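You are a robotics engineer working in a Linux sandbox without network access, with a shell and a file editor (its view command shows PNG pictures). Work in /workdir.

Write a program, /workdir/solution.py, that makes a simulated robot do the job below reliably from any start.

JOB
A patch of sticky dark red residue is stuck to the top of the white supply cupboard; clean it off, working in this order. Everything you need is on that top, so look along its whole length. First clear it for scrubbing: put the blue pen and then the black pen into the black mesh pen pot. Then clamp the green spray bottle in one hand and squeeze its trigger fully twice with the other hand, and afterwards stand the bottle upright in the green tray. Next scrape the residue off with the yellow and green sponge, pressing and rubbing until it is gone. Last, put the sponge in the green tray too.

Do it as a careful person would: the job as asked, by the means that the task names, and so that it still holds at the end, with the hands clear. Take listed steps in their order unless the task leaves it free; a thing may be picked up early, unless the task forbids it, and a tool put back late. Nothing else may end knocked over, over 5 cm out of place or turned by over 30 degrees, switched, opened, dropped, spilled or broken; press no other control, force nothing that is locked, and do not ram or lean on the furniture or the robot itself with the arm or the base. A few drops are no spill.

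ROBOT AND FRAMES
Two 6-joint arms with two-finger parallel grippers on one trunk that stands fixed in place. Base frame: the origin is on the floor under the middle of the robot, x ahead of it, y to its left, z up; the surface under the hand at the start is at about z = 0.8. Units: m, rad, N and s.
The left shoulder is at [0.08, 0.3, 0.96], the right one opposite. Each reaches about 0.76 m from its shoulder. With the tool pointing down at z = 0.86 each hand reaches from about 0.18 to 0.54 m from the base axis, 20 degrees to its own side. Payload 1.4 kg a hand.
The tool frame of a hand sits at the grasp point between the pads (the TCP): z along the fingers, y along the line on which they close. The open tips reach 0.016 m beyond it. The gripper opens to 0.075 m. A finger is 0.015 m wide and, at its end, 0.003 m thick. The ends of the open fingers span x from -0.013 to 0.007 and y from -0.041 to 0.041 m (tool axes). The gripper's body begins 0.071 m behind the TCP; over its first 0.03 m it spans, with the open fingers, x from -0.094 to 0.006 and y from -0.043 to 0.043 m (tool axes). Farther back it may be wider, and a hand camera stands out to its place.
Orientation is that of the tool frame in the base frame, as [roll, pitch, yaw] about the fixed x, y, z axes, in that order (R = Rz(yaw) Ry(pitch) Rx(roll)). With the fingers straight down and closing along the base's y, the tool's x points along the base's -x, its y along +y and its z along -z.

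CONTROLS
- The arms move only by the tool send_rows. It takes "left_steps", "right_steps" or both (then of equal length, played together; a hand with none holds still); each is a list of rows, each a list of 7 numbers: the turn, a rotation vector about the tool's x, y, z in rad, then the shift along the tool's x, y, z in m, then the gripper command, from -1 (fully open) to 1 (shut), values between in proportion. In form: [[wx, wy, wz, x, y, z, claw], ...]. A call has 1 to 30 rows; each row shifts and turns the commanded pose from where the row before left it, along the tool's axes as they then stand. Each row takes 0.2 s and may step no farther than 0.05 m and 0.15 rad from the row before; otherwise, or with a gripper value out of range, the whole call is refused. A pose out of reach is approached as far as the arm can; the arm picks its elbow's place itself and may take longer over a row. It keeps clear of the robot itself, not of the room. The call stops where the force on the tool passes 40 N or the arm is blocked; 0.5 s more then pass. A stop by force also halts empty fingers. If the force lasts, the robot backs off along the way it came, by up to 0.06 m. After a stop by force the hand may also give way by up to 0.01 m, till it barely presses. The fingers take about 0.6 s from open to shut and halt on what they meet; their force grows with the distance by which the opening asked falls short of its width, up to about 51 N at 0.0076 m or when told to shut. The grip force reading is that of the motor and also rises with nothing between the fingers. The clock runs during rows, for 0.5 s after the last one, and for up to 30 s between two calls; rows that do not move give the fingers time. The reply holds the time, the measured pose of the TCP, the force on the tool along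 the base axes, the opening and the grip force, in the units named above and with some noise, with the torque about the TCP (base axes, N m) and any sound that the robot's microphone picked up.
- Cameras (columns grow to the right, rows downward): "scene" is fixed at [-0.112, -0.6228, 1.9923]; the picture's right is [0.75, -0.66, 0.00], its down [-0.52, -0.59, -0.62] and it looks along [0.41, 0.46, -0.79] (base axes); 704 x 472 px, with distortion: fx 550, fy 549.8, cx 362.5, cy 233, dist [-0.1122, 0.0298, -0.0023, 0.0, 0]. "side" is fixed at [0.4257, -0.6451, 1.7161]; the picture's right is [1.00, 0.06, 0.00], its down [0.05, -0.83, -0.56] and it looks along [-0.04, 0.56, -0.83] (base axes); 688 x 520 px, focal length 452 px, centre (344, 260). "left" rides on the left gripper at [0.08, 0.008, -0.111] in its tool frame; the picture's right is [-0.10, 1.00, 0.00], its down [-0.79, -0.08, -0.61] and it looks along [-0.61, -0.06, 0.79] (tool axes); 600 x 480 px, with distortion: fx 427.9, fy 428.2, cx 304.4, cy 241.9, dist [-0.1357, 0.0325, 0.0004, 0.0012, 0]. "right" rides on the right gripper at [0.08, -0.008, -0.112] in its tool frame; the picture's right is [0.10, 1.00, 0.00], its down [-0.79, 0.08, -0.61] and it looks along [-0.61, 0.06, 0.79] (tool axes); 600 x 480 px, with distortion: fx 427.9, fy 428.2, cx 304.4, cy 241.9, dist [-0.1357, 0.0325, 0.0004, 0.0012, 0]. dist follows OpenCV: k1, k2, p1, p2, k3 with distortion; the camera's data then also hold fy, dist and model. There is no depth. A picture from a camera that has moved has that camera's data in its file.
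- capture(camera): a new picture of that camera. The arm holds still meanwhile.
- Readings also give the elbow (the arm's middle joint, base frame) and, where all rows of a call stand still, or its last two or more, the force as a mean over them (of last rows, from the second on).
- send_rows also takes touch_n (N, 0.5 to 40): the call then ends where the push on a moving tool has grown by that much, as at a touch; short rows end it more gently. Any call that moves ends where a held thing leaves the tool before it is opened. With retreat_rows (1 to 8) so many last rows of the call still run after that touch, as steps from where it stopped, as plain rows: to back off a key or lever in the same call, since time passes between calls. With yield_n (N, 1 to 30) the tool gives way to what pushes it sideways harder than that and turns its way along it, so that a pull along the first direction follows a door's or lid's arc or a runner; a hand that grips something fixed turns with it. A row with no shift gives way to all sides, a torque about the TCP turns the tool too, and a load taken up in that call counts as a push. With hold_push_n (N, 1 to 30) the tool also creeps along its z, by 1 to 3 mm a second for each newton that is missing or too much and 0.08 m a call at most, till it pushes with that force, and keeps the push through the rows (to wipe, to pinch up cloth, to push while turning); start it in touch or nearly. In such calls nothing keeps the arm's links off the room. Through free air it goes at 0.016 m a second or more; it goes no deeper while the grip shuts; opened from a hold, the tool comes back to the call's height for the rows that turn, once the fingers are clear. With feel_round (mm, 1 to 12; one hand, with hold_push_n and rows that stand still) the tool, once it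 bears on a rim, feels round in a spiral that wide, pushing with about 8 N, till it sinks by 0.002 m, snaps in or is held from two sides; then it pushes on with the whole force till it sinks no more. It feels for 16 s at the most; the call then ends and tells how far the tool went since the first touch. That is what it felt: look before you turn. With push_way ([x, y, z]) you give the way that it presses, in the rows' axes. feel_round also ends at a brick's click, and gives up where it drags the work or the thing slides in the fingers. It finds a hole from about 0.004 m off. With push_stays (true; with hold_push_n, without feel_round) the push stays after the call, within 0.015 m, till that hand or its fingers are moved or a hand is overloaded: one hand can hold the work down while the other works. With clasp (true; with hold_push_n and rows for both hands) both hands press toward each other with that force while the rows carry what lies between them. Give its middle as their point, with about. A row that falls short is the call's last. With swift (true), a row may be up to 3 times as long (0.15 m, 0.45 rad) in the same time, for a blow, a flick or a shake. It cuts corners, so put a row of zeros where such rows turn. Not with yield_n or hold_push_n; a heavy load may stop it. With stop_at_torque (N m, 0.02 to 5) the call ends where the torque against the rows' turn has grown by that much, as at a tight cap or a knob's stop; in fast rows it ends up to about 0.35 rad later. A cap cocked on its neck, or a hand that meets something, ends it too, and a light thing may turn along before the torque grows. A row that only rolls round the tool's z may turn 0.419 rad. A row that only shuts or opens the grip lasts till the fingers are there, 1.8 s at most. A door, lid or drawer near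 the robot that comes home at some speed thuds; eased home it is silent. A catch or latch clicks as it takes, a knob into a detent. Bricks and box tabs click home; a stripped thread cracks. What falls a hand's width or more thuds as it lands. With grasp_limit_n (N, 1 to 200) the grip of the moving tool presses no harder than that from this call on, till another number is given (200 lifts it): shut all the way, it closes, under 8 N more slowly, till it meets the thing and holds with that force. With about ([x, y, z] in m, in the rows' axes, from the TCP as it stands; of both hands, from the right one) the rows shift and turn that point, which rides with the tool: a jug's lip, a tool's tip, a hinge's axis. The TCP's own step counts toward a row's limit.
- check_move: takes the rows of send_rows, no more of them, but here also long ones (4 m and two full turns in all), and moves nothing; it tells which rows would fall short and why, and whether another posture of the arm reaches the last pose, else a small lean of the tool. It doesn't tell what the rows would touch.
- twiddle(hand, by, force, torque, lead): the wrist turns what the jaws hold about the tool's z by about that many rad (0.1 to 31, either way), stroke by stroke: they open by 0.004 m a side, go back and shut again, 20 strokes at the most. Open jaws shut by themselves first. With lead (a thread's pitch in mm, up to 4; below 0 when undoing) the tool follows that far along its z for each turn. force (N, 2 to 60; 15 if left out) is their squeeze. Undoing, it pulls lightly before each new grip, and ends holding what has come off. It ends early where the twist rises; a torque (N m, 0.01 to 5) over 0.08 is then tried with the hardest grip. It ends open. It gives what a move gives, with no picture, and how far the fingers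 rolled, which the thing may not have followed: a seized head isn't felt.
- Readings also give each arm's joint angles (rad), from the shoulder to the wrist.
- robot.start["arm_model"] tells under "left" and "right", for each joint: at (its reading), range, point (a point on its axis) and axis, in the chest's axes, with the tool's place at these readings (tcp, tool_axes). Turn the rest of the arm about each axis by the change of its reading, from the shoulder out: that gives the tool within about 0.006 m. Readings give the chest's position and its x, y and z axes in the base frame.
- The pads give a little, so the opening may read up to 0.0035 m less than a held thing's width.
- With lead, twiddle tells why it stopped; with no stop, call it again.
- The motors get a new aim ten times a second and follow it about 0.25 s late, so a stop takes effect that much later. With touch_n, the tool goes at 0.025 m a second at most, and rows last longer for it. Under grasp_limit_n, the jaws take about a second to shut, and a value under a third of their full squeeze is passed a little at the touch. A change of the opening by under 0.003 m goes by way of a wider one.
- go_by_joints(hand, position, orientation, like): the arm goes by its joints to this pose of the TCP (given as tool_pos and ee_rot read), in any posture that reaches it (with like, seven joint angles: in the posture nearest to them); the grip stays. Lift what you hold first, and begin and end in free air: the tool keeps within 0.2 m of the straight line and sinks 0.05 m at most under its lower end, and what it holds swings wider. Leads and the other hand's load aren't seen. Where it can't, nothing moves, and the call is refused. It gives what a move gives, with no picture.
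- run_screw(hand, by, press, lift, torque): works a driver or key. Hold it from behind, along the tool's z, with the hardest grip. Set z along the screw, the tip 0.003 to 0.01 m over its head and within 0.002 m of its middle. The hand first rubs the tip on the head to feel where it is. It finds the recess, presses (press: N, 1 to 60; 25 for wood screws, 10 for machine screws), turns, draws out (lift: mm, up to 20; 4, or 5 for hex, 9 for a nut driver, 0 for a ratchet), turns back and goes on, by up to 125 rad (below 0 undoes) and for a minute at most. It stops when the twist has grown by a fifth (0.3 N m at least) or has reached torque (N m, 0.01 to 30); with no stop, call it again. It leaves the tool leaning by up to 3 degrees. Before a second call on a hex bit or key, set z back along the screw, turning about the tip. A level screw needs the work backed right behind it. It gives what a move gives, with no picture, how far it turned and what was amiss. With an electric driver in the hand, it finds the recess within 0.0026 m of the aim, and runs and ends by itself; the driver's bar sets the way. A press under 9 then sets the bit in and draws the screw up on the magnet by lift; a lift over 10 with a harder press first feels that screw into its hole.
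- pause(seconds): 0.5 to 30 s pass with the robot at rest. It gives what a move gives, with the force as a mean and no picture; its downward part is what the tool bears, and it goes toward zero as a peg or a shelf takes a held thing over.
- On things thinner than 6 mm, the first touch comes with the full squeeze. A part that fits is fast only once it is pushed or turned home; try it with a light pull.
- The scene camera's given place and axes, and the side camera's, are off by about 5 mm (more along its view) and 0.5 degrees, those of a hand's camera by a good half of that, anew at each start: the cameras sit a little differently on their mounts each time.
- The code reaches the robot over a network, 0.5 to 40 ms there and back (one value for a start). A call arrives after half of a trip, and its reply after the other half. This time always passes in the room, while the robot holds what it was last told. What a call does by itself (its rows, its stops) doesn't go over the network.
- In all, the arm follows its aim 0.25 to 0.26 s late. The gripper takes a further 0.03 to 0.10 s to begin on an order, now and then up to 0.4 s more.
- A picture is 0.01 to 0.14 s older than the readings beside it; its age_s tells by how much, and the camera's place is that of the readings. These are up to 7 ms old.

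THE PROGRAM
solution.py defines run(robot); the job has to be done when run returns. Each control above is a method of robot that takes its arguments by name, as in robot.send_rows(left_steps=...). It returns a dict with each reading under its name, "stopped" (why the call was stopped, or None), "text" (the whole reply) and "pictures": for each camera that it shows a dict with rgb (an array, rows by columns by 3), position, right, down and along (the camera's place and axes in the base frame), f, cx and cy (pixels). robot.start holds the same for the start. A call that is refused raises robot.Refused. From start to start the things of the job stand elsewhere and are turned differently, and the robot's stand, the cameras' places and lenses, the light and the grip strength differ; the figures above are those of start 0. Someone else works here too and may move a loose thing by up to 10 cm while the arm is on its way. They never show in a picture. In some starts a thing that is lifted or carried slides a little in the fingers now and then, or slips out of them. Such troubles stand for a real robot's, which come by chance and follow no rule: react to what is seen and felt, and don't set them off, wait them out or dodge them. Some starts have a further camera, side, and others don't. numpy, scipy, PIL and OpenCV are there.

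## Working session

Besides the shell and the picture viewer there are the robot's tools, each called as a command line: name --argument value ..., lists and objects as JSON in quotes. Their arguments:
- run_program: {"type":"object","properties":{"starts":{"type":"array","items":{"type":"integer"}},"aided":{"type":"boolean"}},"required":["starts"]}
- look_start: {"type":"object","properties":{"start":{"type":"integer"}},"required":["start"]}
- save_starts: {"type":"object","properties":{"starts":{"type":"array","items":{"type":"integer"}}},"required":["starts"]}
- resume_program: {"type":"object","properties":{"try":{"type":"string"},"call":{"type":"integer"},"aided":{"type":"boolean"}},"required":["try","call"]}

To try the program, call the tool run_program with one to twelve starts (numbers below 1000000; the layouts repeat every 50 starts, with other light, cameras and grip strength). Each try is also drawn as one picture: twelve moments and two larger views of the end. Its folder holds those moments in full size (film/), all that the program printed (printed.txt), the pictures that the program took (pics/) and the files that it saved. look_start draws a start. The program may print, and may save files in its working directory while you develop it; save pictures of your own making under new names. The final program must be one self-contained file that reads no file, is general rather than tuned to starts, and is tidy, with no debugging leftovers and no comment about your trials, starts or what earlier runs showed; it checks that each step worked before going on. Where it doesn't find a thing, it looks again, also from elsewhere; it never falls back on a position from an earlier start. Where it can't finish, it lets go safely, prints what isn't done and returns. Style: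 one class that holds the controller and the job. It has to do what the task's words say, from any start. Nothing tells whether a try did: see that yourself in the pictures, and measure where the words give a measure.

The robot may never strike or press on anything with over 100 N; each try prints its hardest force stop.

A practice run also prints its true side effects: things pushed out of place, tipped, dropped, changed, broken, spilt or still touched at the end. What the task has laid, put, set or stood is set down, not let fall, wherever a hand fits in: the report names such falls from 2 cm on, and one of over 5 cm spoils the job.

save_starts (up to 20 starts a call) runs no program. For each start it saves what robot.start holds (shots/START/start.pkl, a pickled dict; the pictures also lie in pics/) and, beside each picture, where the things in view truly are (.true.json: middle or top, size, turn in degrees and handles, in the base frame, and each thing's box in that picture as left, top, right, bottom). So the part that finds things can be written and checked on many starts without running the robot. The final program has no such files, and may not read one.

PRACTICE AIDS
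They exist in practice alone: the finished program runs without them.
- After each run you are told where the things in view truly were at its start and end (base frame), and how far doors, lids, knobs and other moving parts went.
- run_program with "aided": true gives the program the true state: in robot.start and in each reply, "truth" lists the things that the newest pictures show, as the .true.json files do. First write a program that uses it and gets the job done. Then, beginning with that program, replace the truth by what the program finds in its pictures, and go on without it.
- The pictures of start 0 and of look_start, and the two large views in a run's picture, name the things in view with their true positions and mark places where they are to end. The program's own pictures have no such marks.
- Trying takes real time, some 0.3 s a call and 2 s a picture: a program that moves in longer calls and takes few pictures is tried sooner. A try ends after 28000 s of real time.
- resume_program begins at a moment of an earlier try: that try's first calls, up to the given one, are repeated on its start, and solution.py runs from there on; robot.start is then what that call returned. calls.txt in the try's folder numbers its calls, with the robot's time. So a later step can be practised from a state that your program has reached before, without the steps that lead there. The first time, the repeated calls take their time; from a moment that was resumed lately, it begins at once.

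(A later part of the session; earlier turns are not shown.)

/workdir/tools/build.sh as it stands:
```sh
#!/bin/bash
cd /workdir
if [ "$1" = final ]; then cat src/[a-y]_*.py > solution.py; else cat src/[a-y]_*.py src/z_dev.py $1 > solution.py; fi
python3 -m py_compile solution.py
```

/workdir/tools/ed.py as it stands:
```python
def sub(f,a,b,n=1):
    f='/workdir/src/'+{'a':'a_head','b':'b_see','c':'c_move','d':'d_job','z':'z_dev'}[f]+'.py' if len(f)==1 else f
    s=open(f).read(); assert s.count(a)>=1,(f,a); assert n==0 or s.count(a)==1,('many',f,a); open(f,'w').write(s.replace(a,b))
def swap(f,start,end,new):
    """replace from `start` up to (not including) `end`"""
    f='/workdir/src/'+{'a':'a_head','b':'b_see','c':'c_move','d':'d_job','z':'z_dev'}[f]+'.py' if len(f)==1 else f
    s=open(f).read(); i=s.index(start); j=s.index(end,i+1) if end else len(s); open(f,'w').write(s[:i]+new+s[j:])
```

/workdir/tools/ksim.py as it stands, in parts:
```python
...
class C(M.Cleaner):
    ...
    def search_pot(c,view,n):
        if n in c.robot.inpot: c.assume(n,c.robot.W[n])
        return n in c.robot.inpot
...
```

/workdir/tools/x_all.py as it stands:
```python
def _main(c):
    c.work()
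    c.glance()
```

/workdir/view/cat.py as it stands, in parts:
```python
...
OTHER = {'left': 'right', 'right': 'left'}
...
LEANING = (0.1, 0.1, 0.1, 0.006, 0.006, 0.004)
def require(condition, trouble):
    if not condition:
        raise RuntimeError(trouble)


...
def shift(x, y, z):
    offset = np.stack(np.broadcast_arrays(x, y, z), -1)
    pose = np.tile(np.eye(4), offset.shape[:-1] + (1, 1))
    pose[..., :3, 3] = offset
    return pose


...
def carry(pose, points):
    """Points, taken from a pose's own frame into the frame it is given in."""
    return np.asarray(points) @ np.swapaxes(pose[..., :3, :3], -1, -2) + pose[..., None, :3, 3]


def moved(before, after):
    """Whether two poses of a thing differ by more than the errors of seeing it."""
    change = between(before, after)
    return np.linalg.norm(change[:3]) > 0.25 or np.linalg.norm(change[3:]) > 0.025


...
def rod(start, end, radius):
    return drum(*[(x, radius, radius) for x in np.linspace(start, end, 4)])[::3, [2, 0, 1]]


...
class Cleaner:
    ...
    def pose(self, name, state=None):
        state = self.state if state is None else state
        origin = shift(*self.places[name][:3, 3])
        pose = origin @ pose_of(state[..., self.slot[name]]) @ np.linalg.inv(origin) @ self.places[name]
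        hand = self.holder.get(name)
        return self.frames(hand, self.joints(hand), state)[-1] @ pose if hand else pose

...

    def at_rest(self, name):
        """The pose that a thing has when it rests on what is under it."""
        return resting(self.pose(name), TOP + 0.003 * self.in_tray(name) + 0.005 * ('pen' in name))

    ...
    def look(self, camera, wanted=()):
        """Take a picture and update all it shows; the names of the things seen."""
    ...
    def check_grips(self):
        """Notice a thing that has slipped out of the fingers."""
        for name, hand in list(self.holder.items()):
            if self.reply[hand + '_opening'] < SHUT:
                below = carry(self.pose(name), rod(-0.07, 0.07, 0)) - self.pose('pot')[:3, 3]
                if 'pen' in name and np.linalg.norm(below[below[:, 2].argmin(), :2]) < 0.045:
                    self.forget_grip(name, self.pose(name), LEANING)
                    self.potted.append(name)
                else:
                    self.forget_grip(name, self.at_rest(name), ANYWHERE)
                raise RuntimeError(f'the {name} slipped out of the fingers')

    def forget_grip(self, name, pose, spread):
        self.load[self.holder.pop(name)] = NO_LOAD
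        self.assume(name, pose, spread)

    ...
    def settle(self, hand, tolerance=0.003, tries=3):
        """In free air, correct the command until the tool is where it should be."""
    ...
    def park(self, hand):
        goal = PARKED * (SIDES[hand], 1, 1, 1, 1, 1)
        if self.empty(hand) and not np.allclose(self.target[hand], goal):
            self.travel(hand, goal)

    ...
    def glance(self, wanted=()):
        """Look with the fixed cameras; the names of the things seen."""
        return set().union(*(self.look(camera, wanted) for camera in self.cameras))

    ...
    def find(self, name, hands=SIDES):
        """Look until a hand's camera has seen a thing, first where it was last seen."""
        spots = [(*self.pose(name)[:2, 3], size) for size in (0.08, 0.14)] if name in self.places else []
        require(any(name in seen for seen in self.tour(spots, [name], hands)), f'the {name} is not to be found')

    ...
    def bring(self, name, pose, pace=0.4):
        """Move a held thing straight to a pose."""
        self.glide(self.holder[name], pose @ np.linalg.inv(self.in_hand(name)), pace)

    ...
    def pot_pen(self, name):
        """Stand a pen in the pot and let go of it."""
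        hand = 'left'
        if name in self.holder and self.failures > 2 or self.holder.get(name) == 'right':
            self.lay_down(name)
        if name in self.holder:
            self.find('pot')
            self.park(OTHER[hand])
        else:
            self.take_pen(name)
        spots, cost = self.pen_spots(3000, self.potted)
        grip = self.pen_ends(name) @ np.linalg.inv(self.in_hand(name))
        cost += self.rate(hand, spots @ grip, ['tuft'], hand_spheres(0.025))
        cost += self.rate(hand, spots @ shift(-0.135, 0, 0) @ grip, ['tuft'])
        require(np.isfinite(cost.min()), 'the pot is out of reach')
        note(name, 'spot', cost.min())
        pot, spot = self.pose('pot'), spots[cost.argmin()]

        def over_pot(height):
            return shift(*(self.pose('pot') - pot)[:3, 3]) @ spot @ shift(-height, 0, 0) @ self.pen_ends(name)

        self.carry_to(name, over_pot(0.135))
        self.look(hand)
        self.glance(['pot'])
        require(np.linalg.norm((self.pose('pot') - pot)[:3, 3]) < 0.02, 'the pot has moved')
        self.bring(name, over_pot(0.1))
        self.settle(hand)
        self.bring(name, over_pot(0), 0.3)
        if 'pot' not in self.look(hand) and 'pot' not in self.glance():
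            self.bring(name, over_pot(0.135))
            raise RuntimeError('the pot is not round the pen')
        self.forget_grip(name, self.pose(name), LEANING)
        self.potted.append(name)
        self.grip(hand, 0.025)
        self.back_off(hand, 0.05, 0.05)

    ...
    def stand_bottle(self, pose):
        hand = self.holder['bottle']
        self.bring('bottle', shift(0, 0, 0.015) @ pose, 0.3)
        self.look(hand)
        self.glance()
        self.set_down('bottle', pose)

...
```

View /workdir/view/a.png

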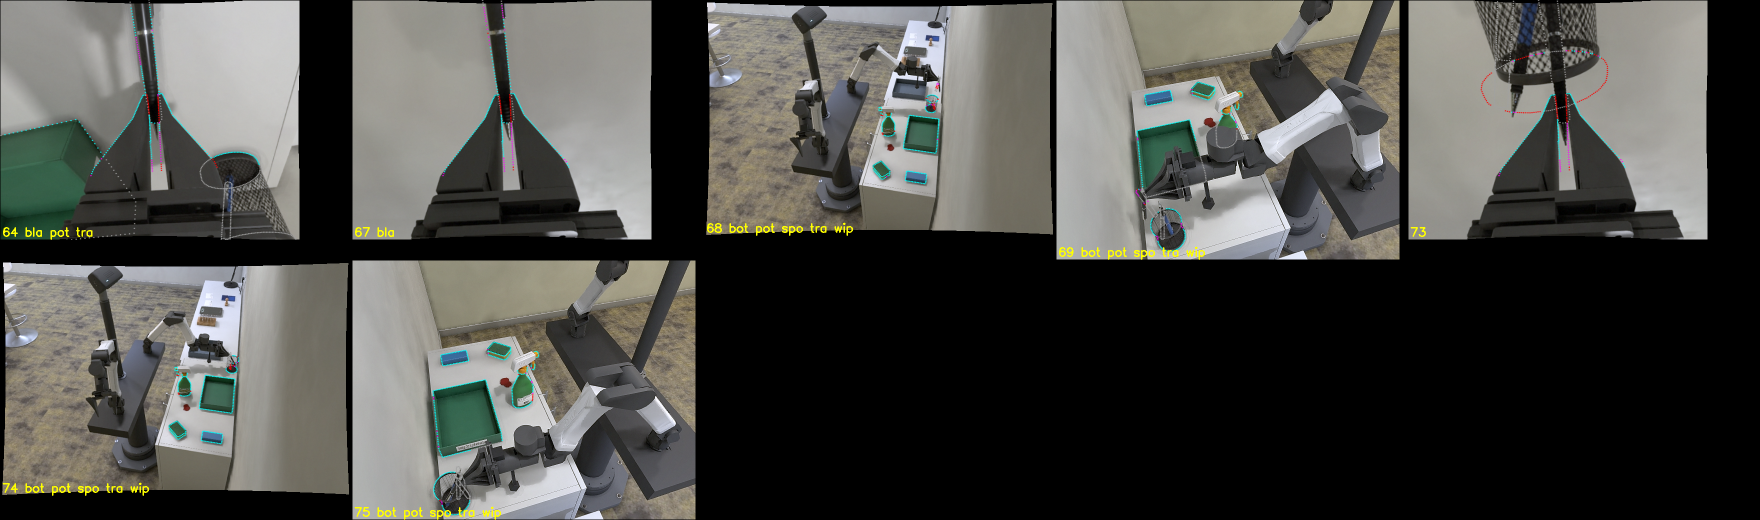

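```bash
cd /workdir && export OMP_NUM_THREADS=1 && cat /tmp/t31.py; python3 /tmp/t31.py 029:57 029:51; python3 tools/show.py 029:57 pics 69 73 75 -s.8 -r
```

```text
import sys;sys.path.insert(0,'/workdir/tools')
from show import *
# true moves of things not held, between pictures
for d in sys.argv[1:]:
    L=openlog(d);last={}
    for i,(n,kw,rep,note) in enumerate(L):
        for t in rep.get('truth',[]):
            if t['name'] in('pen pot','returns tray','whiteboard wiper') and 'centre' in t:
                p=np.array(t['centre']);k=t['name']
                if k in last and np.linalg.norm(p-last[k][1])>.0015: print(d,k,'calls',last[k][0],i,np.round(1e3*(p-last[k][1])),[f for f in L[i-1][3]['fn'] if f not in('send','follow','hop')][:4])
                if n=='capture' or k not in last: last[k]=(i,p)
                elif np.linalg.norm(p-last[k][1])>.0015: last[k]=(i,p)
029:57 pen pot calls 69 72 [33.  0.  0.] ['settle', 'pot_pen', 'stow_pen', 'attempt']
029:57 returns tray calls 195 201 [ 2. -1.  0.] ['glide', 'bring', 'set_down', 'stand_bottle']
029:51 pen pot calls 60 63 [10. -7.  0.] ['settle', 'pot_pen', 'stow_pen', 'attempt']
```

View /workdir/view/a.png

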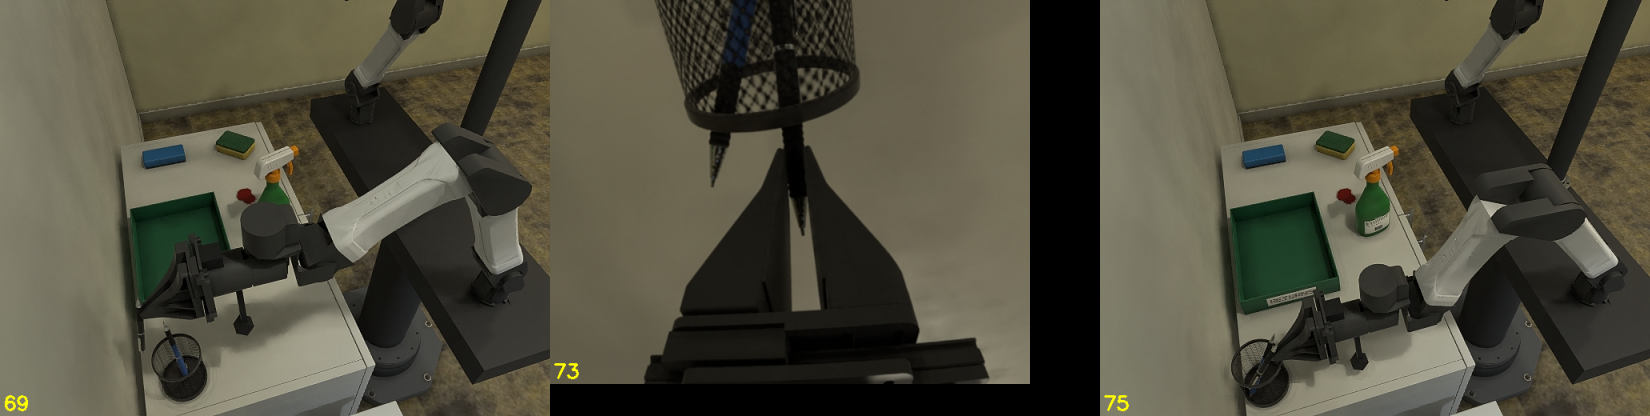

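```bash
cd /workdir && export OMP_NUM_THREADS=1 && cat tools/ed.py; cat /tmp/t25.py; timeout 550 python3 /tmp/t25.py $(ls runs | grep -E '^(019|021|029)' | sed 's/_start/:/') 2>&1 | tail -90
```

```text
def sub(f,a,b,n=1):
    f='/workdir/src/'+{'a':'a_head','b':'b_see','c':'c_move','d':'d_job','z':'z_dev'}[f]+'.py' if len(f)==1 else f
    s=open(f).read(); assert s.count(a)>=1,(f,a); assert n==0 or s.count(a)==1,('many',f,a); open(f,'w').write(s.replace(a,b))
def swap(f,start,end,new):
    """replace from `start` up to (not including) `end`"""
    f='/workdir/src/'+{'a':'a_head','b':'b_see','c':'c_move','d':'d_job','z':'z_dev'}[f]+'.py' if len(f)==1 else f
    s=open(f).read(); i=s.index(start); j=s.index(end,i+1) if end else len(s); open(f,'w').write(s[:i]+new+s[j:])
import sys;sys.path.insert(0,'/workdir/tools')
from show import *
for d in sorted(glob.glob('runs/017_*')+glob.glob('runs/018_*')+glob.glob('runs/019_*')+glob.glob('runs/021_*')):
    try: L=pickle.load(open(d+'/log.pkl','rb'))
    except Exception: continue
    for i,(n,kw,rep,note) in enumerate(L):
        if n=='send_rows' and note['fn'][1:3]==['grip','lift_pen']:
            h=next(k[:-6] for k in kw if k.endswith('_steps'));c=restore(L,i)
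            T=c.tool(h);tip=(T@M.shift(0,0,.016))[2,3]
            nxt=L[i+1][2]
            j=next(j for j in range(i,len(L)) if L[j][0]=='capture')
            name=next(iter(L[j][3]['snap']['holder']),None);tz=np.nan
            if name:
                c2=restore(L,j);c2.look(L[j][1]['camera']);tr=[t for t in L[j][2].get('truth',[]) if name.split()[0] in t['name']]
            print(d[5:],i,h[0],'tip %.1f'%(1e3*(tip-.8)),'miss %.1f'%(1e3*(M.forward(h,c.joints(h))-M.forward(h,c.target[h]))[2,3]),'op %.1f -> %.1f'%(1e3*rep[h+'_opening'],1e3*nxt[h+'_opening']),'gf %.0f'%rep[h+'_grasp_force'],'Fz %.1f'%rep[h+'_ft_force'][2],'rise %.1f'%(1e3*(rep[h+'_tool_pos'][2]-L[i-2][2][h+'_tool_pos'][2])),name,'tilt %.2f'%np.arccos(-T[2,2]))
019_start10 23 l tip 1.4 miss 0.9 op 11.3 -> 11.3 gf 22 Fz 3.2 rise -0.5 blue pen tilt 0.15
019_start10 49 l tip -3.5 miss -0.1 op 8.8 -> 8.8 gf 24 Fz -0.7 rise -3.8 black pen tilt 0.04
019_start11 24 l tip 0.4 miss 0.4 op 11.3 -> 11.3 gf 22 Fz 0.6 rise -0.7 blue pen tilt 0.02
019_start11 47 l tip -0.2 miss -1.0 op 11.3 -> 11.3 gf 22 Fz 1.9 rise -1.9 blue pen tilt 0.17
019_start11 73 l tip 2.3 miss 2.0 op 11.1 -> 11.1 gf 22 Fz 2.1 rise -1.1 black pen tilt 0.08
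019_start12 31 l tip 2.4 miss 2.1 op 10.9 -> 10.9 gf 25 Fz 3.6 rise 0.2 blue pen tilt 0.13
019_start12 56 l tip 3.2 miss 2.1 op 11.2 -> 11.2 gf 22 Fz 1.2 rise -0.1 black pen tilt 0.18
019_start12 77 l tip 2.6 miss 2.4 op 11.2 -> 11.2 gf 24 Fz 4.6 rise -0.5 black pen tilt 0.15
019_start13 23 l tip 1.2 miss 1.8 op 11.0 -> 11.0 gf 24 Fz 1.6 rise -3.3 blue pen tilt 0.19
019_start13 49 l tip 5.4 miss 6.1 op 11.2 -> 11.2 gf 22 Fz 3.3 rise -0.2 black pen tilt 0.47
019_start14 23 l tip 0.6 miss 0.8 op 11.6 -> 11.6 gf 23 Fz 3.1 rise -0.1 blue pen tilt 0.15
019_start14 49 l tip 3.4 miss 1.1 op 10.9 -> 10.9 gf 24 Fz 1.3 rise -1.3 black pen tilt 0.12
019_start15 23 l tip 1.2 miss 1.4 op 11.4 -> 11.3 gf 22 Fz 1.3 rise -1.4 blue pen tilt 0.08
019_start15 50 l tip 0.2 miss 2.2 op 11.4 -> 11.4 gf 22 Fz 2.9 rise -0.7 black pen tilt 0.08
019_start16 34 l tip 2.8 miss 3.7 op 8.7 -> 8.7 gf 39 Fz 2.2 rise -0.1 blue pen tilt 0.09
019_start16 65 r tip 1.8 miss 2.1 op 8.0 -> 8.0 gf 41 Fz 1.7 rise -0.9 black pen tilt 0.24
019_start16 87 l tip 2.7 miss 2.0 op 11.7 -> 11.7 gf 21 Fz 3.3 rise 0.0 black pen tilt 0.15
019_start17 23 l tip 2.7 miss 2.3 op 8.7 -> 8.7 gf 32 Fz 1.7 rise -1.9 blue pen tilt 0.06
019_start17 44 l tip 2.4 miss 3.0 op 11.2 -> 11.2 gf 22 Fz 1.8 rise -0.1 blue pen tilt 0.06
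019_start17 72 l tip 3.8 miss 4.1 op 11.3 -> 10.9 gf 23 Fz 3.3 rise -0.1 black pen tilt 0.41
019_start4 24 l tip 1.3 miss 1.6 op 8.4 -> 8.4 gf 26 Fz 3.6 rise 0.0 blue pen tilt 0.08
019_start4 51 l tip 1.8 miss 2.0 op 11.2 -> 11.2 gf 22 Fz 3.3 rise -0.2 black pen tilt 0.03
019_start4 71 l tip 4.0 miss 3.2 op 8.6 -> 8.6 gf 37 Fz 2.8 rise 0.0 black pen tilt 0.05
019_start5 28 l tip 1.6 miss 2.4 op 8.3 -> 8.3 gf 22 Fz 6.2 rise 0.1 blue pen tilt 0.14
019_start5 54 l tip 3.5 miss 4.0 op 10.7 -> 10.7 gf 26 Fz 2.7 rise -1.1 black pen tilt 0.21
019_start6 23 l tip 0.3 miss 0.3 op 11.2 -> 11.2 gf 21 Fz 1.5 rise -2.8 blue pen tilt 0.01
019_start6 50 l tip 4.3 miss 2.0 op 8.2 -> 8.2 gf 40 Fz 1.3 rise -0.3 black pen tilt 0.51
019_start9 24 l tip 1.9 miss 1.8 op 8.2 -> 8.2 gf 38 Fz 0.9 rise -0.7 blue pen tilt 0.01
019_start9 50 l tip 4.1 miss 2.6 op 11.1 -> 11.1 gf 23 Fz 2.3 rise -0.7 black pen tilt 0.14
021_start18 24 l tip 0.6 miss 1.2 op 11.0 -> 11.0 gf 22 Fz 1.0 rise -1.0 blue pen tilt 0.17
021_start18 62 l tip 0.4 miss 0.2 op 9.2 -> 9.2 gf 26 Fz 2.2 rise -1.6 black pen tilt 0.13
021_start18 84 l tip 2.0 miss 0.8 op 12.1 -> 12.1 gf 22 Fz 2.7 rise -0.6 black pen tilt 0.00
021_start19 33 l tip 0.8 miss -0.2 op 12.3 -> 12.2 gf 20 Fz 0.9 rise -4.3 blue pen tilt 0.02
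021_start19 60 l tip 2.2 miss 2.1 op 8.5 -> 8.5 gf 37 Fz 2.2 rise -1.0 black pen tilt 0.13
021_start20 35 l tip 1.6 miss 2.2 op 11.7 -> 11.7 gf 22 Fz 4.4 rise -0.6 blue pen tilt 0.18
021_start20 61 l tip 5.8 miss 5.6 op 11.6 -> 11.2 gf 22 Fz 2.2 rise -0.3 black pen tilt 0.12
021_start21 23 l tip 0.1 miss 0.0 op 11.2 -> 11.2 gf 24 Fz 1.4 rise -4.2 blue pen tilt 0.19
021_start21 53 l tip -0.9 miss -1.1 op 11.3 -> 11.3 gf 21 Fz 2.6 rise -2.8 black pen tilt 0.05
021_start22 24 l tip 3.1 miss 3.9 op 7.9 -> 7.9 gf 44 Fz 2.1 rise -0.9 blue pen tilt 0.13
021_start22 51 l tip 5.9 miss 5.9 op 11.0 -> 11.0 gf 24 Fz 0.9 rise 0.3 black pen tilt 0.26
021_start23 24 l tip -0.9 miss -0.4 op 11.2 -> 11.2 gf 23 Fz 0.8 rise -0.8 blue pen tilt 0.01
021_start23 49 l tip 1.5 miss 1.6 op 8.7 -> 8.7 gf 27 Fz 2.4 rise -0.1 black pen tilt 0.25
021_start23 69 l tip 0.8 miss 0.3 op 8.6 -> 8.5 gf 36 Fz 3.5 rise -0.2 black pen tilt 0.13
021_start24 23 l tip -0.3 miss 0.6 op 11.2 -> 11.2 gf 25 Fz 1.9 rise -0.2 blue pen tilt 0.15
021_start24 51 l tip 1.3 miss 1.8 op 8.1 -> 8.1 gf 27 Fz 1.0 rise -1.8 black pen tilt 0.21
021_start25 23 l tip -0.5 miss -0.3 op 11.4 -> 11.4 gf 22 Fz 1.5 rise -1.6 blue pen tilt 0.12
021_start25 50 l tip 4.0 miss 3.8 op 10.6 -> 10.6 gf 23 Fz 2.4 rise -0.6 black pen tilt 0.73
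021_start25 83 l tip 2.1 miss 2.0 op 11.3 -> 11.2 gf 22 Fz 3.1 rise -0.2 black pen tilt 0.14
021_start26 38 l tip 0.6 miss 0.9 op 11.3 -> 11.2 gf 24 Fz 1.7 rise -0.9 blue pen tilt 0.10
021_start26 57 l tip -0.5 miss 0.5 op 11.4 -> 11.4 gf 23 Fz 1.5 rise -0.2 blue pen tilt 0.17
021_start26 84 l tip 2.0 miss 1.6 op 8.3 -> 8.3 gf 30 Fz 1.9 rise -0.9 black pen tilt 0.18
021_start27 23 l tip 1.2 miss 2.3 op 8.6 -> 0.1 gf 25 Fz 1.8 rise -1.0 None tilt 0.04
021_start27 40 l tip 1.8 miss 2.4 op 8.3 -> 0.1 gf 35 Fz 3.8 rise 0.0 None tilt 0.03
021_start27 55 l tip 1.4 miss 1.9 op 8.5 -> 8.5 gf 28 Fz 3.1 rise 0.0 blue pen tilt 0.05
021_start27 81 l tip 5.5 miss 4.9 op 8.3 -> 8.3 gf 27 Fz 2.1 rise -0.1 black pen tilt 0.49
021_start27 100 l tip 3.6 miss 3.6 op 8.4 -> 8.4 gf 23 Fz 1.3 rise -1.3 black pen tilt 0.21
021_start28 24 l tip 1.5 miss 1.6 op 11.1 -> 11.1 gf 22 Fz 3.2 rise 0.0 blue pen tilt 0.09
021_start28 49 l tip 4.0 miss 3.4 op 10.6 -> 10.6 gf 25 Fz 4.1 rise -0.7 black pen tilt 0.07
021_start29 23 l tip 2.7 miss 1.9 op 11.2 -> 11.2 gf 24 Fz 5.0 rise -0.1 blue pen tilt 0.15
021_start29 49 l tip 4.4 miss 2.5 op 8.7 -> 8.7 gf 37 Fz 3.0 rise -0.1 black pen tilt 0.15
```

```bash
cd /workdir && cp -r src /tmp/src_029 && cat > /tmp/e1.py <<'EOF'
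import sys;sys.path.insert(0,'/workdir/tools')
from ed import *
sub('b','''    def at_rest(self, name):''','''    def in_pot(self, name, radius):
        """Whether the lower end of a pen is this near the pot's axis."""
        ends = carry(self.pose(name), [(-0.07, 0, 0), (0.07, 0, 0)]) - self.pose('pot')[:3, 3]
        return np.linalg.norm(ends[ends[:, 2].argmin(), :2]) < radius

    def at_rest(self, name):''')
sub('c','''                below = carry(self.pose(name), rod(-0.07, 0.07, 0)) - self.pose('pot')[:3, 3]
                if 'pen' in name and np.linalg.norm(below[below[:, 2].argmin(), :2]) < 0.045:
''','''                if 'pen' in name and self.in_pot(name, 0.045):
''')
swap('d','''        self.bring(name, over_pot(0.1))''','''        self.forget_grip(name, self.pose(name), LEANING)''','''        self.bring(name, over_pot(0.1))
        self.settle(hand)
        above = over_pot(0.135)
        self.bring(name, over_pot(0), 0.3)
        if not (('pot' in self.look(hand) or 'pot' in self.glance()) and self.in_pot(name, 0.036)):
            self.bring(name, above)
            raise RuntimeError('the pot is not round the pen')
''')
sub('d','''        hand = self.holder['bottle']
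        self.bring('bottle', shift(0, 0, 0.015) @ pose, 0.3)
        self.look(hand)
        self.glance()
''','''        hand, tray = self.holder['bottle'], self.pose('tray')
        self.bring('bottle', shift(0, 0, 0.015) @ pose, 0.3)
        self.look(hand)
        self.glance()
        require(not moved(tray, self.pose('tray')), 'the tray has moved')
''')
EOF
python3 /tmp/e1.py && grep -n "in_pot" src/*.py
```

```text
src/b_see.py:103:    def in_pot(self, name, radius):
src/b_see.py:197:    def evidence(self, view, name, depth, in_pot=False):
src/b_see.py:199:        depths, colours = self.cover(view, (name, 'pot', 'tuft') if in_pot or name == 'pot' else (name,))
src/b_see.py:307:        maps = self.evidence(view, name, 0.05, in_pot=True)
src/c_move.py:171:                if 'pen' in name and self.in_pot(name, 0.045):
src/d_job.py:234:        if not (('pot' in self.look(hand) or 'pot' in self.glance()) and self.in_pot(name, 0.036)):
```

```bash
cd /workdir && cat > /tmp/e2.py <<'EOF'
import sys;sys.path.insert(0,'/workdir/tools')
from ed import *
sub('d','''            self.find('pot')
            self.park(OTHER[hand])
''','''            self.find('pot')
            for pen in self.potted:
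                self.search_pot(self.view, pen)
            self.park(OTHER[hand])
''')
sub('b','depth, in_pot=False):','depth, potted=False):')
sub('b',"if in_pot or name == 'pot'","if potted or name == 'pot'")
sub('b',"in_pot=True)","potted=True)")
EOF
python3 /tmp/e2.py && tools/build.sh tools/x_all.py && export OMP_NUM_THREADS=1 && timeout 560 python3 tools/ksim.py 0:5 2>&1 | tail -20
```

```text
0/0 b(0.44 -0.10 0) all done| spo 0.10 | pg0.3 pg0.1 bg0.3 bs0.0 ss1.6 | rows 1346 cpu 26 !pot_pen<stow_pen:pot -0.042
1/0 b(0.40 -0.02 -4) all done| spo 0.27 | pg2.1 pg0.6 bg0.4 bs0.0 ss2.0 | rows 1331 cpu 26 !pot_pen<stow_pen:pot -0.042
2/0 b(0.49 0.00 0) all done| spo 0.44 | pg0.1 pg0.1 bg0.3 bs0.0 ss5.3 | rows 1274 cpu 21 !pot_pen<stow_pen:pot -0.042
3/0 b(0.40 0.04 3) all done| bla 0.00, spo 0.24 | pg0.4 pg5.2 sp0.3 pg0.1 bg0.4 bs0.0 ss1.4 | rows 1432 cpu 29 !pot_pen<stow_pen:pot -0.042
4/0 b(0.46 -0.08 82) all done| blu 0.00, spo 0.03 | pg4.1 sp0.3 pg0.2 pg0.4 bg0.5 bs0.0 ss1.1 | rows 1428 cpu 27 !pot_pen<stow_pen:pot -0.043
5/0 b(0.39 -0.05 0) all done| spo 0.09 | pg3.5 pg0.1 bg0.4 bs0.0 ss1.1 | rows 1406 cpu 41 !pot_pen<stow_pen:pot -0.041
```

run_program --starts '[57,77,54,55,56,59,60,61,62,64,65,66]' --aided true

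```text
start 57: the program ran to its end; ended at 601 s after 355 calls; force stops 0; side effects: none; picture: runs/030_start57/film.png
truly, at the start (base frame, m): pen middle [0.488, 0.267, 0.805], turned 44.0 degrees; pen pot middle [0.662, 0.273, 0.849], turned -172.0 degrees; pen middle [0.422, 0.124, 0.805], turned -19.0 degrees; small spray bottle middle [0.396, -0.031, 0.912], turned 13.0 degrees; small spray bottle trigger middle [0.366, -0.038, 0.98], turned to -0.0 degrees (shut 0.0, open 20.0); returns tray top [0.62, -0.01, 0.803], turned 0.0 degrees; sponge middle [0.421, -0.338, 0.816]; returns tray middle [0.62, -0.01, 0.825], turned 180.0 degrees; whiteboard wiper middle [0.62, -0.35, 0.814], turned -180.0 degrees; packed tray middle [0.476, 0.55, 0.755], turned -90.0 degrees; right supply cupboard door middle [0.325, -0.249, 0.541], turned to 0.0 degrees (shut 0.0, open 108.0); left supply cupboard door middle [0.325, 0.149, 0.541], turned to 0.0 degrees (shut 0.0, open 108.0)
truly, at the end (base frame, m): pen middle [0.667, 0.275, 0.864], turned 4.0 degrees; pen pot middle [0.662, 0.273, 0.849], turned -172.0 degrees; pen middle [0.668, 0.265, 0.864], turned 8.0 degrees; small spray bottle middle [0.617, 0.049, 0.915], turned 158.0 degrees; small spray bottle trigger middle [0.645, 0.038, 0.983], turned to -0.0 degrees (shut 0.0, open 20.0); returns tray top [0.62, -0.01, 0.803], turned 0.0 degrees; sponge middle [0.616, -0.061, 0.819]; returns tray middle [0.62, -0.01, 0.825], turned 180.0 degrees
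truly, parts that move: small spray bottle trigger turns from 0 (shut) to 20 (open) degrees: -0 at the start, -0 to 20 on the way, -0 at the end; right supply cupboard door turns from 0 (shut) to 108 (open) degrees: 0 at the start, 0 to 0 on the way, 0 at the end; left supply cupboard door turns from 0 (shut) to 108 (open) degrees: 0 at the start, 0 to 0 on the way, 0 at the end
all done
cpu 78

start 77: the program ran to its end; ended at 811 s after 458 calls; force stops 0; side effects: none; picture: runs/030_start77/film.png
truly, at the start (base frame, m): pen middle [0.4, 0.215, 0.805], turned 29.0 degrees; pen pot middle [0.594, 0.27, 0.849], turned 80.0 degrees; pen middle [0.389, 0.107, 0.805], turned -178.0 degrees; small spray bottle middle [0.439, 0.024, 0.912], turned 65.0 degrees; small spray bottle trigger middle [0.426, -0.003, 0.98], turned to -0.0 degrees (shut 0.0, open 20.0); returns tray top [0.638, 0.046, 0.803], turned -179.0 degrees; sponge middle [0.465, -0.32, 0.816]; returns tray middle [0.638, 0.046, 0.825], turned 1.0 degrees; whiteboard wiper middle [0.62, -0.35, 0.814], turned -180.0 degrees; packed tray middle [0.476, 0.55, 0.755], turned -90.0 degrees; right supply cupboard door middle [0.325, -0.249, 0.541], turned to 0.0 degrees (shut 0.0, open 108.0); left supply cupboard door middle [0.325, 0.149, 0.541], turned to 0.0 degrees (shut 0.0, open 108.0)
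truly, at the end (base frame, m): pen middle [0.602, 0.263, 0.864], turned 16.0 degrees; pen pot middle [0.594, 0.27, 0.849], turned 80.0 degrees; pen middle [0.6, 0.278, 0.863], turned 2.0 degrees; small spray bottle middle [0.643, 0.104, 0.915], turned 162.0 degrees; small spray bottle trigger middle [0.672, 0.095, 0.983], turned to -0.0 degrees (shut 0.0, open 20.0); returns tray top [0.638, 0.046, 0.803], turned -179.0 degrees; sponge middle [0.633, -0.002, 0.819]; returns tray middle [0.638, 0.046, 0.825], turned 1.0 degrees
truly, parts that move: small spray bottle trigger turns from 0 (shut) to 20 (open) degrees: -0 at the start, -0 to 20 on the way, -0 at the end; right supply cupboard door turns from 0 (shut) to 108 (open) degrees: 0 at the start, 0 to 0 on the way, 0 at the end; left supply cupboard door turns from 0 (shut) to 108 (open) degrees: 0 at the start, 0 to 0 on the way, 0 at the end
all done
cpu 91

start 54: the program ran to its end; ended at 511 s after 298 calls; force stops 0; side effects: none; picture: runs/030_start54/film.png
truly, at the start (base frame, m): pen middle [0.395, 0.209, 0.805], turned 8.0 degrees; pen pot middle [0.706, 0.139, 0.849], turned -90.0 degrees; pen middle [0.433, 0.075, 0.805], turned -60.0 degrees; small spray bottle middle [0.458, -0.075, 0.912], turned -98.0 degrees; sponge middle [0.417, -0.406, 0.816]; returns tray middle [0.612, -0.124, 0.825], turned 2.0 degrees; whiteboard wiper middle [0.62, -0.4, 0.814], turned -180.0 degrees; packed tray middle [0.476, 0.5, 0.755], turned -90.0 degrees; right supply cupboard door middle [0.325, -0.299, 0.541], turned to 0.0 degrees (shut 0.0, open 108.0); left supply cupboard door middle [0.325, 0.099, 0.541], turned to 0.0 degrees (shut 0.0, open 108.0)
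truly, at the end (base frame, m): pen middle [0.707, 0.146, 0.863], turned 55.0 degrees; pen pot middle [0.706, 0.139, 0.849], turned -90.0 degrees; pen middle [0.708, 0.165, 0.873], turned 26.0 degrees; small spray bottle middle [0.603, -0.06, 0.915], turned -159.0 degrees; returns tray top [0.612, -0.124, 0.803], turned -178.0 degrees; sponge middle [0.613, -0.164, 0.819]; returns tray middle [0.612, -0.124, 0.825], turned 2.0 degrees
truly, parts that move: right supply cupboard door turns from 0 (shut) to 108 (open) degrees: 0 at the start, 0 to 0 on the way, 0 at the end; left supply cupboard door turns from 0 (shut) to 108 (open) degrees: 0 at the start, 0 to 0 on the way, 0 at the end; small spray bottle trigger turns from 0 (shut) to 20 (open) degrees: -0 at the start, -0 to 20 on the way, -0 at the end
all done
cpu 76

start 55: the program ran to its end; ended at 436 s after 248 calls; force stops 0; side effects: none; picture: runs/030_start55/film.png
truly, at the start (base frame, m): pen middle [0.321, 0.24, 0.805], turned -108.0 degrees; pen pot middle [0.5, 0.21, 0.849], turned -26.0 degrees; pen middle [0.395, 0.042, 0.805], turned -138.0 degrees; small spray bottle middle [0.398, -0.05, 0.912], turned -180.0 degrees; small spray bottle trigger middle [0.429, -0.05, 0.98], turned to -0.0 degrees (shut 0.0, open 20.0); returns tray top [0.57, -0.01, 0.803], turned 0.0 degrees; sponge middle [0.365, -0.396, 0.816]; returns tray middle [0.57, -0.01, 0.825], turned 180.0 degrees; whiteboard wiper middle [0.57, -0.35, 0.814], turned -180.0 degrees; packed tray middle [0.426, 0.55, 0.755], turned -90.0 degrees; right supply cupboard door middle [0.275, -0.249, 0.541], turned to 0.0 degrees (shut 0.0, open 108.0); left supply cupboard door middle [0.275, 0.149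, 0.541], turned to 0.0 degrees (shut 0.0, open 108.0)
truly, at the end (base frame, m): pen middle [0.505, 0.213, 0.862], turned -175.0 degrees; pen pot middle [0.5, 0.21, 0.849], turned -26.0 degrees; pen middle [0.506, 0.203, 0.863], turned -173.0 degrees; small spray bottle middle [0.558, 0.046, 0.915], turned -139.0 degrees; small spray bottle trigger middle [0.581, 0.066, 0.983], turned to -0.0 degrees (shut 0.0, open 20.0); returns tray top [0.571, -0.009, 0.803], turned 0.0 degrees; sponge middle [0.595, -0.045, 0.819]; returns tray middle [0.571, -0.009, 0.825], turned 180.0 degrees
truly, parts that move: small spray bottle trigger turns from 0 (shut) to 20 (open) degrees: -0 at the start, -0 to 20 on the way, -0 at the end; right supply cupboard door turns from 0 (shut) to 108 (open) degrees: 0 at the start, 0 to 0 on the way, 0 at the end; left supply cupboard door turns from 0 (shut) to 108 (open) degrees: 0 at the start, 0 to 0 on the way, 0 at the end
all done
cpu 75

start 56: the program ran to its end; ended at 593 s after 347 calls; force stops 0; side effects: none; picture: runs/030_start56/film.png
truly, at the start (base frame, m): pen middle [0.411, 0.221, 0.805], turned 124.0 degrees; pen pot middle [0.655, 0.303, 0.849], turned 162.0 degrees; pen middle [0.414, 0.079, 0.805], turned -160.0 degrees; small spray bottle middle [0.418, -0.03, 0.912], turned 64.0 degrees; small spray bottle trigger middle [0.405, -0.057, 0.98], turned to -0.0 degrees (shut 0.0, open 20.0); returns tray top [0.619, -0.033, 0.803], turned 4.0 degrees; sponge middle [0.422, -0.397, 0.816]; returns tray middle [0.619, -0.033, 0.825], turned -176.0 degrees; whiteboard wiper middle [0.62, -0.35, 0.814], turned -180.0 degrees; packed tray middle [0.476, 0.55, 0.755], turned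 -90.0 degrees; right supply cupboard door middle [0.325, -0.249, 0.541], turned to 0.0 degrees (shut 0.0, open 108.0); left supply cupboard door middle [0.325, 0.149, 0.541], turned to 0.0 degrees (shut 0.0, open 108.0)
truly, at the end (base frame, m): pen middle [0.66, 0.297, 0.863], turned 169.0 degrees; pen pot middle [0.655, 0.303, 0.849], turned 163.0 degrees; pen middle [0.677, 0.309, 0.871], turned -32.0 degrees; small spray bottle middle [0.611, 0.026, 0.915], turned 160.0 degrees; small spray bottle trigger middle [0.639, 0.016, 0.983], turned to -0.0 degrees (shut 0.0, open 20.0); returns tray top [0.62, -0.034, 0.803], turned 4.0 degrees; sponge middle [0.633, -0.083, 0.819]; returns tray middle [0.62, -0.034, 0.825], turned -176.0 degrees
truly, parts that move: small spray bottle trigger turns from 0 (shut) to 20 (open) degrees: -0 at the start, -0 to 20 on the way, -0 at the end; right supply cupboard door turns from 0 (shut) to 108 (open) degrees: 0 at the start, 0 to 0 on the way, 0 at the end; left supply cupboard door turns from 0 (shut) to 108 (open) degrees: 0 at the start, 0 to 0 on the way, 0 at the end
all done
cpu 76

start 59: the program ran to its end; ended at 488 s after 278 calls; force stops 0; side effects: none; picture: runs/030_start59/film.png
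truly, at the start (base frame, m): pen middle [0.467, 0.257, 0.805], turned -64.0 degrees; pen pot middle [0.625, 0.283, 0.849], turned 142.0 degrees; pen middle [0.398, 0.102, 0.805], turned -93.0 degrees; small spray bottle middle [0.493, 0.038, 0.912], turned 146.0 degrees; small spray bottle trigger middle [0.518, 0.021, 0.98], turned to -0.0 degrees (shut 0.0, open 20.0); returns tray top [0.67, -0.01, 0.803], turned 0.0 degrees; sponge middle [0.459, -0.398, 0.816]; returns tray middle [0.67, -0.01, 0.825], turned 180.0 degrees; whiteboard wiper middle [0.67, -0.35, 0.814], turned -180.0 degrees; packed tray middle [0.526, 0.55, 0.755], turned -90.0 degrees; right supply cupboard door middle [0.375, -0.249, 0.541], turned to 0.0 degrees (shut 0.0, open 108.0); left supply cupboard door middle [0.375, 0.149, 0.541], turned to 0.0 degrees (shut 0.0, open 108.0)
truly, at the end (base frame, m): pen middle [0.628, 0.289, 0.862], turned -138.0 degrees; pen pot middle [0.625, 0.283, 0.849], turned 142.0 degrees; pen middle [0.639, 0.279, 0.864], turned -130.0 degrees; small spray bottle middle [0.671, 0.052, 0.915], turned 163.0 degrees; small spray bottle trigger middle [0.701, 0.043, 0.983], turned to -0.0 degrees (shut 0.0, open 20.0); returns tray top [0.67, -0.01, 0.803], turned 0.0 degrees; sponge middle [0.679, -0.051, 0.819]; returns tray middle [0.67, -0.01, 0.825], turned 180.0 degrees
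truly, parts that move: small spray bottle trigger turns from 0 (shut) to 20 (open) degrees: -0 at the start, -0 to 20 on the way, -0 at the end; right supply cupboard door turns from 0 (shut) to 108 (open) degrees: 0 at the start, 0 to 0 on the way, 0 at the end; left supply cupboard door turns from 0 (shut) to 108 (open) degrees: 0 at the start, 0 to 0 on the way, 0 at the end
setback: the blue pen has moved
all done
cpu 77

start 60: the program ran to its end; ended at 526 s after 305 calls; force stops 0; side effects: none; picture: runs/030_start60/film.png
truly, at the start (base frame, m): pen middle [0.374, 0.264, 0.805], turned 53.0 degrees; pen pot middle [0.501, 0.305, 0.849], turned 90.0 degrees; pen middle [0.429, 0.1, 0.805], turned -103.0 degrees; small spray bottle middle [0.314, -0.055, 0.912], turned 93.0 degrees; small spray bottle trigger middle [0.316, -0.086, 0.98], turned to -0.0 degrees (shut 0.0, open 20.0); returns tray top [0.57, -0.01, 0.803], turned 0.0 degrees; sponge middle [0.396, -0.39, 0.816]; returns tray middle [0.57, -0.01, 0.825], turned 180.0 degrees; whiteboard wiper middle [0.57, -0.35, 0.814], turned -180.0 degrees; packed tray middle [0.426, 0.55, 0.755], turned -90.0 degrees; right supply cupboard door middle [0.275, -0.249, 0.541], turned to 0.0 degrees (shut 0.0, open 108.0); left supply cupboard door middle [0.275, 0.149, 0.541], turned to 0.0 degrees (shut 0.0, open 108.0)
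truly, at the end (base frame, m): pen middle [0.504, 0.301, 0.863], turned 151.0 degrees; pen pot middle [0.501, 0.305, 0.849], turned 90.0 degrees; pen middle [0.514, 0.313, 0.863], turned 142.0 degrees; small spray bottle middle [0.566, 0.05, 0.915], turned 159.0 degrees; small spray bottle trigger middle [0.595, 0.039, 0.983], turned to -0.0 degrees (shut 0.0, open 20.0); returns tray top [0.572, -0.011, 0.803], turned 0.0 degrees; sponge middle [0.569, -0.051, 0.819]; returns tray middle [0.572, -0.011, 0.825], turned 180.0 degrees
truly, parts that move: small spray bottle trigger turns from 0 (shut) to 20 (open) degrees: -0 at the start, -0 to 20 on the way, -0 at the end; right supply cupboard door turns from 0 (shut) to 108 (open) degrees: 0 at the start, 0 to 0 on the way, 0 at the end; left supply cupboard door turns from 0 (shut) to 108 (open) degrees: 0 at the start, 0 to 0 on the way, 0 at the end
setback: the blue pen is not seen at its place
setback: the fingers missed the black pen
all done
cpu 78

start 61: the program ran to its end; ended at 501 s after 288 calls; force stops 0; side effects: none; picture: runs/030_start61/film.png
truly, at the start (base frame, m): pen middle [0.451, 0.166, 0.805], turned -39.0 degrees; pen pot middle [0.588, 0.136, 0.849], turned -19.0 degrees; pen middle [0.352, 0.05, 0.805], turned -141.0 degrees; small spray bottle middle [0.355, -0.089, 0.912], turned 154.0 degrees; small spray bottle trigger middle [0.382, -0.102, 0.98], turned to -0.0 degrees (shut 0.0, open 20.0); returns tray top [0.581, -0.08, 0.803], turned 172.0 degrees; sponge middle [0.396, -0.392, 0.816]; returns tray middle [0.581, -0.08, 0.825], turned -8.0 degrees; whiteboard wiper middle [0.57, -0.4, 0.814], turned -180.0 degrees; packed tray middle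 [0.426, 0.5, 0.755], turned -90.0 degrees; right supply cupboard door middle [0.275, -0.299, 0.541], turned to 0.0 degrees (shut 0.0, open 108.0); left supply cupboard door middle [0.275, 0.099, 0.541], turned to 0.0 degrees (shut 0.0, open 108.0)
truly, at the end (base frame, m): pen middle [0.591, 0.132, 0.863], turned 134.0 degrees; pen pot middle [0.588, 0.136, 0.849], turned -19.0 degrees; pen middle [0.6, 0.139, 0.863], turned 134.0 degrees; small spray bottle middle [0.582, -0.021, 0.915], turned 156.0 degrees; small spray bottle trigger middle [0.61, -0.034, 0.983], turned to -0.0 degrees (shut 0.0, open 20.0); returns tray top [0.582, -0.08, 0.803], turned 172.0 degrees; sponge middle [0.599, -0.117, 0.819]; returns tray middle [0.582, -0.08, 0.825], turned -8.0 degrees
truly, parts that move: small spray bottle trigger turns from 0 (shut) to 20 (open) degrees: -0 at the start, -0 to 20 on the way, -0 at the end; right supply cupboard door turns from 0 (shut) to 108 (open) degrees: 0 at the start, 0 to 0 on the way, 0 at the end; left supply cupboard door turns from 0 (shut) to 108 (open) degrees: 0 at the start, 0 to 0 on the way, 0 at the end
all done
cpu 73

start 62: the program ran to its end; ended at 508 s after 291 calls; force stops 0; side effects: none; picture: runs/030_start62/film.png
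truly, at the start (base frame, m): pen middle [0.474, 0.25, 0.805], turned -105.0 degrees; pen pot middle [0.656, 0.184, 0.849], turned -55.0 degrees; pen middle [0.397, 0.005, 0.805], turned -47.0 degrees; small spray bottle middle [0.448, -0.1, 0.912], turned -180.0 degrees; small spray bottle trigger middle [0.479, -0.1, 0.98], turned to -0.0 degrees (shut 0.0, open 20.0); returns tray top [0.62, -0.06, 0.803], turned 0.0 degrees; sponge middle [0.489, -0.414, 0.816]; returns tray middle [0.62, -0.06, 0.825], turned 180.0 degrees; whiteboard wiper middle [0.62, -0.4, 0.814], turned -180.0 degrees; packed tray middle [0.476, 0.5, 0.755], turned -90.0 degrees; right supply cupboard door middle [0.325, -0.299, 0.541], turned to 0.0 degrees (shut 0.0, open 108.0); left supply cupboard door middle [0.325, 0.099, 0.541], turned to 0.0 degrees (shut 0.0, open 108.0)
truly, at the end (base frame, m): pen middle [0.659, 0.191, 0.864], turned 13.0 degrees; pen pot middle [0.656, 0.184, 0.849], turned -54.0 degrees; pen middle [0.664, 0.178, 0.863], turned -158.0 degrees; small spray bottle middle [0.614, -0.005, 0.915], turned -153.0 degrees; small spray bottle trigger middle [0.642, 0.009, 0.983], turned to -0.0 degrees (shut 0.0, open 20.0); returns tray top [0.62, -0.06, 0.803], turned 0.0 degrees; sponge middle [0.628, -0.105, 0.819]; returns tray middle [0.62, -0.06, 0.825], turned 180.0 degrees
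truly, parts that move: small spray bottle trigger turns from 0 (shut) to 20 (open) degrees: -0 at the start, -0 to 20 on the way, -0 at the end; right supply cupboard door turns from 0 (shut) to 108 (open) degrees: 0 at the start, 0 to 0 on the way, 0 at the end; left supply cupboard door turns from 0 (shut) to 108 (open) degrees: 0 at the start, 0 to 0 on the way, 0 at the end
all done
cpu 73

start 64: the program ran to its end; ended at 608 s after 357 calls; force stops 0; side effects: none; picture: runs/030_start64/film.png
truly, at the start (base frame, m): pen middle [0.337, 0.202, 0.805], turned 76.0 degrees; pen pot middle [0.493, 0.232, 0.849], turned 31.0 degrees; pen middle [0.396, 0.004, 0.805], turned -125.0 degrees; small spray bottle middle [0.334, -0.106, 0.912], turned -6.0 degrees; small spray bottle trigger middle [0.303, -0.103, 0.98], turned to -0.0 degrees (shut 0.0, open 20.0); returns tray top [0.57, -0.06, 0.803], turned 0.0 degrees; sponge middle [0.5, -0.287, 0.816]; returns tray middle [0.57, -0.06, 0.825], turned 180.0 degrees; whiteboard wiper middle [0.57, -0.4, 0.814], turned -180.0 degrees; packed tray middle [0.426, 0.5, 0.755], turned -90.0 degrees; right supply cupboard door middle [0.275, -0.299, 0.541], turned to 0.0 degrees (shut 0.0, open 108.0); left supply cupboard door middle [0.275, 0.099, 0.541], turned to 0.0 degrees (shut 0.0, open 108.0)
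truly, at the end (base frame, m): pen middle [0.495, 0.223, 0.863], turned 158.0 degrees; pen pot middle [0.493, 0.232, 0.849], turned 31.0 degrees; pen middle [0.502, 0.237, 0.864], turned 146.0 degrees; small spray bottle middle [0.575, 0.0, 0.915], turned 158.0 degrees; small spray bottle trigger middle [0.603, -0.012, 0.983], turned to -0.0 degrees (shut 0.0, open 20.0); returns tray top [0.57, -0.06, 0.803], turned 0.0 degrees; sponge middle [0.573, -0.106, 0.819]; returns tray middle [0.57, -0.06, 0.825], turned 180.0 degrees
truly, parts that move: small spray bottle trigger turns from 0 (shut) to 20 (open) degrees: -0 at the start, -0 to 20 on the way, -0 at the end; right supply cupboard door turns from 0 (shut) to 108 (open) degrees: 0 at the start, 0 to 0 on the way, 0 at the end; left supply cupboard door turns from 0 (shut) to 108 (open) degrees: 0 at the start, 0 to 0 on the way, 0 at the end
all done
cpu 77

start 65: the program ran to its end; ended at 546 s after 329 calls; force stops 0; side effects: none; picture: runs/030_start65/film.png
truly, at the start (base frame, m): pen middle [0.366, 0.154, 0.805], turned 107.0 degrees; pen pot middle [0.524, 0.31, 0.849], turned 90.0 degrees; pen middle [0.486, 0.162, 0.805], turned 87.0 degrees; small spray bottle middle [0.403, -0.04, 0.912], turned 13.0 degrees; small spray bottle trigger middle [0.373, -0.047, 0.98], turned to -0.0 degrees (shut 0.0, open 20.0); returns tray top [0.632, 0.017, 0.803], turned 174.0 degrees; sponge middle [0.403, -0.311, 0.816]; returns tray middle [0.632, 0.017, 0.825], turned -6.0 degrees; whiteboard wiper middle [0.62, -0.35, 0.814], turned -180.0 degrees; packed tray middle [0.476, 0.55, 0.755], turned -90.0 degrees; right supply cupboard door middle [0.325, -0.249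, 0.541], turned to 0.0 degrees (shut 0.0, open 108.0); left supply cupboard door middle [0.325, 0.149, 0.541], turned to 0.0 degrees (shut 0.0, open 108.0)
truly, at the end (base frame, m): pen middle [0.531, 0.305, 0.863], turned -173.0 degrees; pen pot middle [0.524, 0.31, 0.849], turned 90.0 degrees; pen middle [0.53, 0.325, 0.864], turned 173.0 degrees; small spray bottle middle [0.635, 0.076, 0.915], turned 156.0 degrees; small spray bottle trigger middle [0.663, 0.064, 0.983], turned to -0.0 degrees (shut 0.0, open 20.0); returns tray top [0.632, 0.017, 0.803], turned 174.0 degrees; sponge middle [0.63, -0.025, 0.819]; returns tray middle [0.632, 0.017, 0.825], turned -6.0 degrees
truly, parts that move: small spray bottle trigger turns from 0 (shut) to 20 (open) degrees: -0 at the start, -0 to 20 on the way, -0 at the end; right supply cupboard door turns from 0 (shut) to 108 (open) degrees: 0 at the start, 0 to 0 on the way, 0 at the end; left supply cupboard door turns from 0 (shut) to 108 (open) degrees: 0 at the start, 0 to 0 on the way, 0 at the end
all done
cpu 79

start 66: the program ran to its end; ended at 536 s after 296 calls; force stops 0; side effects: none; picture: runs/030_start66/film.png
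truly, at the start (base frame, m): pen middle [0.459, 0.106, 0.805], turned 92.0 degrees; pen pot middle [0.677, 0.249, 0.849], turned -7.0 degrees; pen middle [0.423, -0.009, 0.805], turned 170.0 degrees; small spray bottle middle [0.448, -0.1, 0.912], turned -180.0 degrees; small spray bottle trigger middle [0.479, -0.1, 0.98], turned to -0.0 degrees (shut 0.0, open 20.0); returns tray top [0.62, -0.06, 0.803], turned 0.0 degrees; sponge middle [0.492, -0.332, 0.816]; returns tray middle [0.62, -0.06, 0.825], turned 180.0 degrees; whiteboard wiper middle [0.62, -0.4, 0.814], turned -180.0 degrees; packed tray middle [0.476, 0.5, 0.755], turned -90.0 degrees; right supply cupboard door middle [0.325, -0.299, 0.541], turned to 0.0 degrees (shut 0.0, open 108.0); left supply cupboard door middle [0.325, 0.099, 0.541], turned to 0.0 degrees (shut 0.0, open 108.0)
truly, at the end (base frame, m): pen middle [0.695, 0.234, 0.872], turned -38.0 degrees; pen pot middle [0.677, 0.249, 0.849], turned -7.0 degrees; pen middle [0.685, 0.248, 0.863], turned -17.0 degrees; small spray bottle middle [0.601, 0.006, 0.915], turned -140.0 degrees; small spray bottle trigger middle [0.624, 0.026, 0.983], turned to -0.0 degrees (shut 0.0, open 20.0); returns tray top [0.621, -0.06, 0.803], turned 0.0 degrees; sponge middle [0.619, -0.107, 0.819]; returns tray middle [0.621, -0.06, 0.825], turned 180.0 degrees
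truly, parts that move: small spray bottle trigger turns from 0 (shut) to 20 (open) degrees: -0 at the start, -0 to 20 on the way, -0 at the end; right supply cupboard door turns from 0 (shut) to 108 (open) degrees: 0 at the start, 0 to 0 on the way, 0 at the end; left supply cupboard door turns from 0 (shut) to 108 (open) degrees: 0 at the start, 0 to 0 on the way, 0 at the end
all done
cpu 77
```

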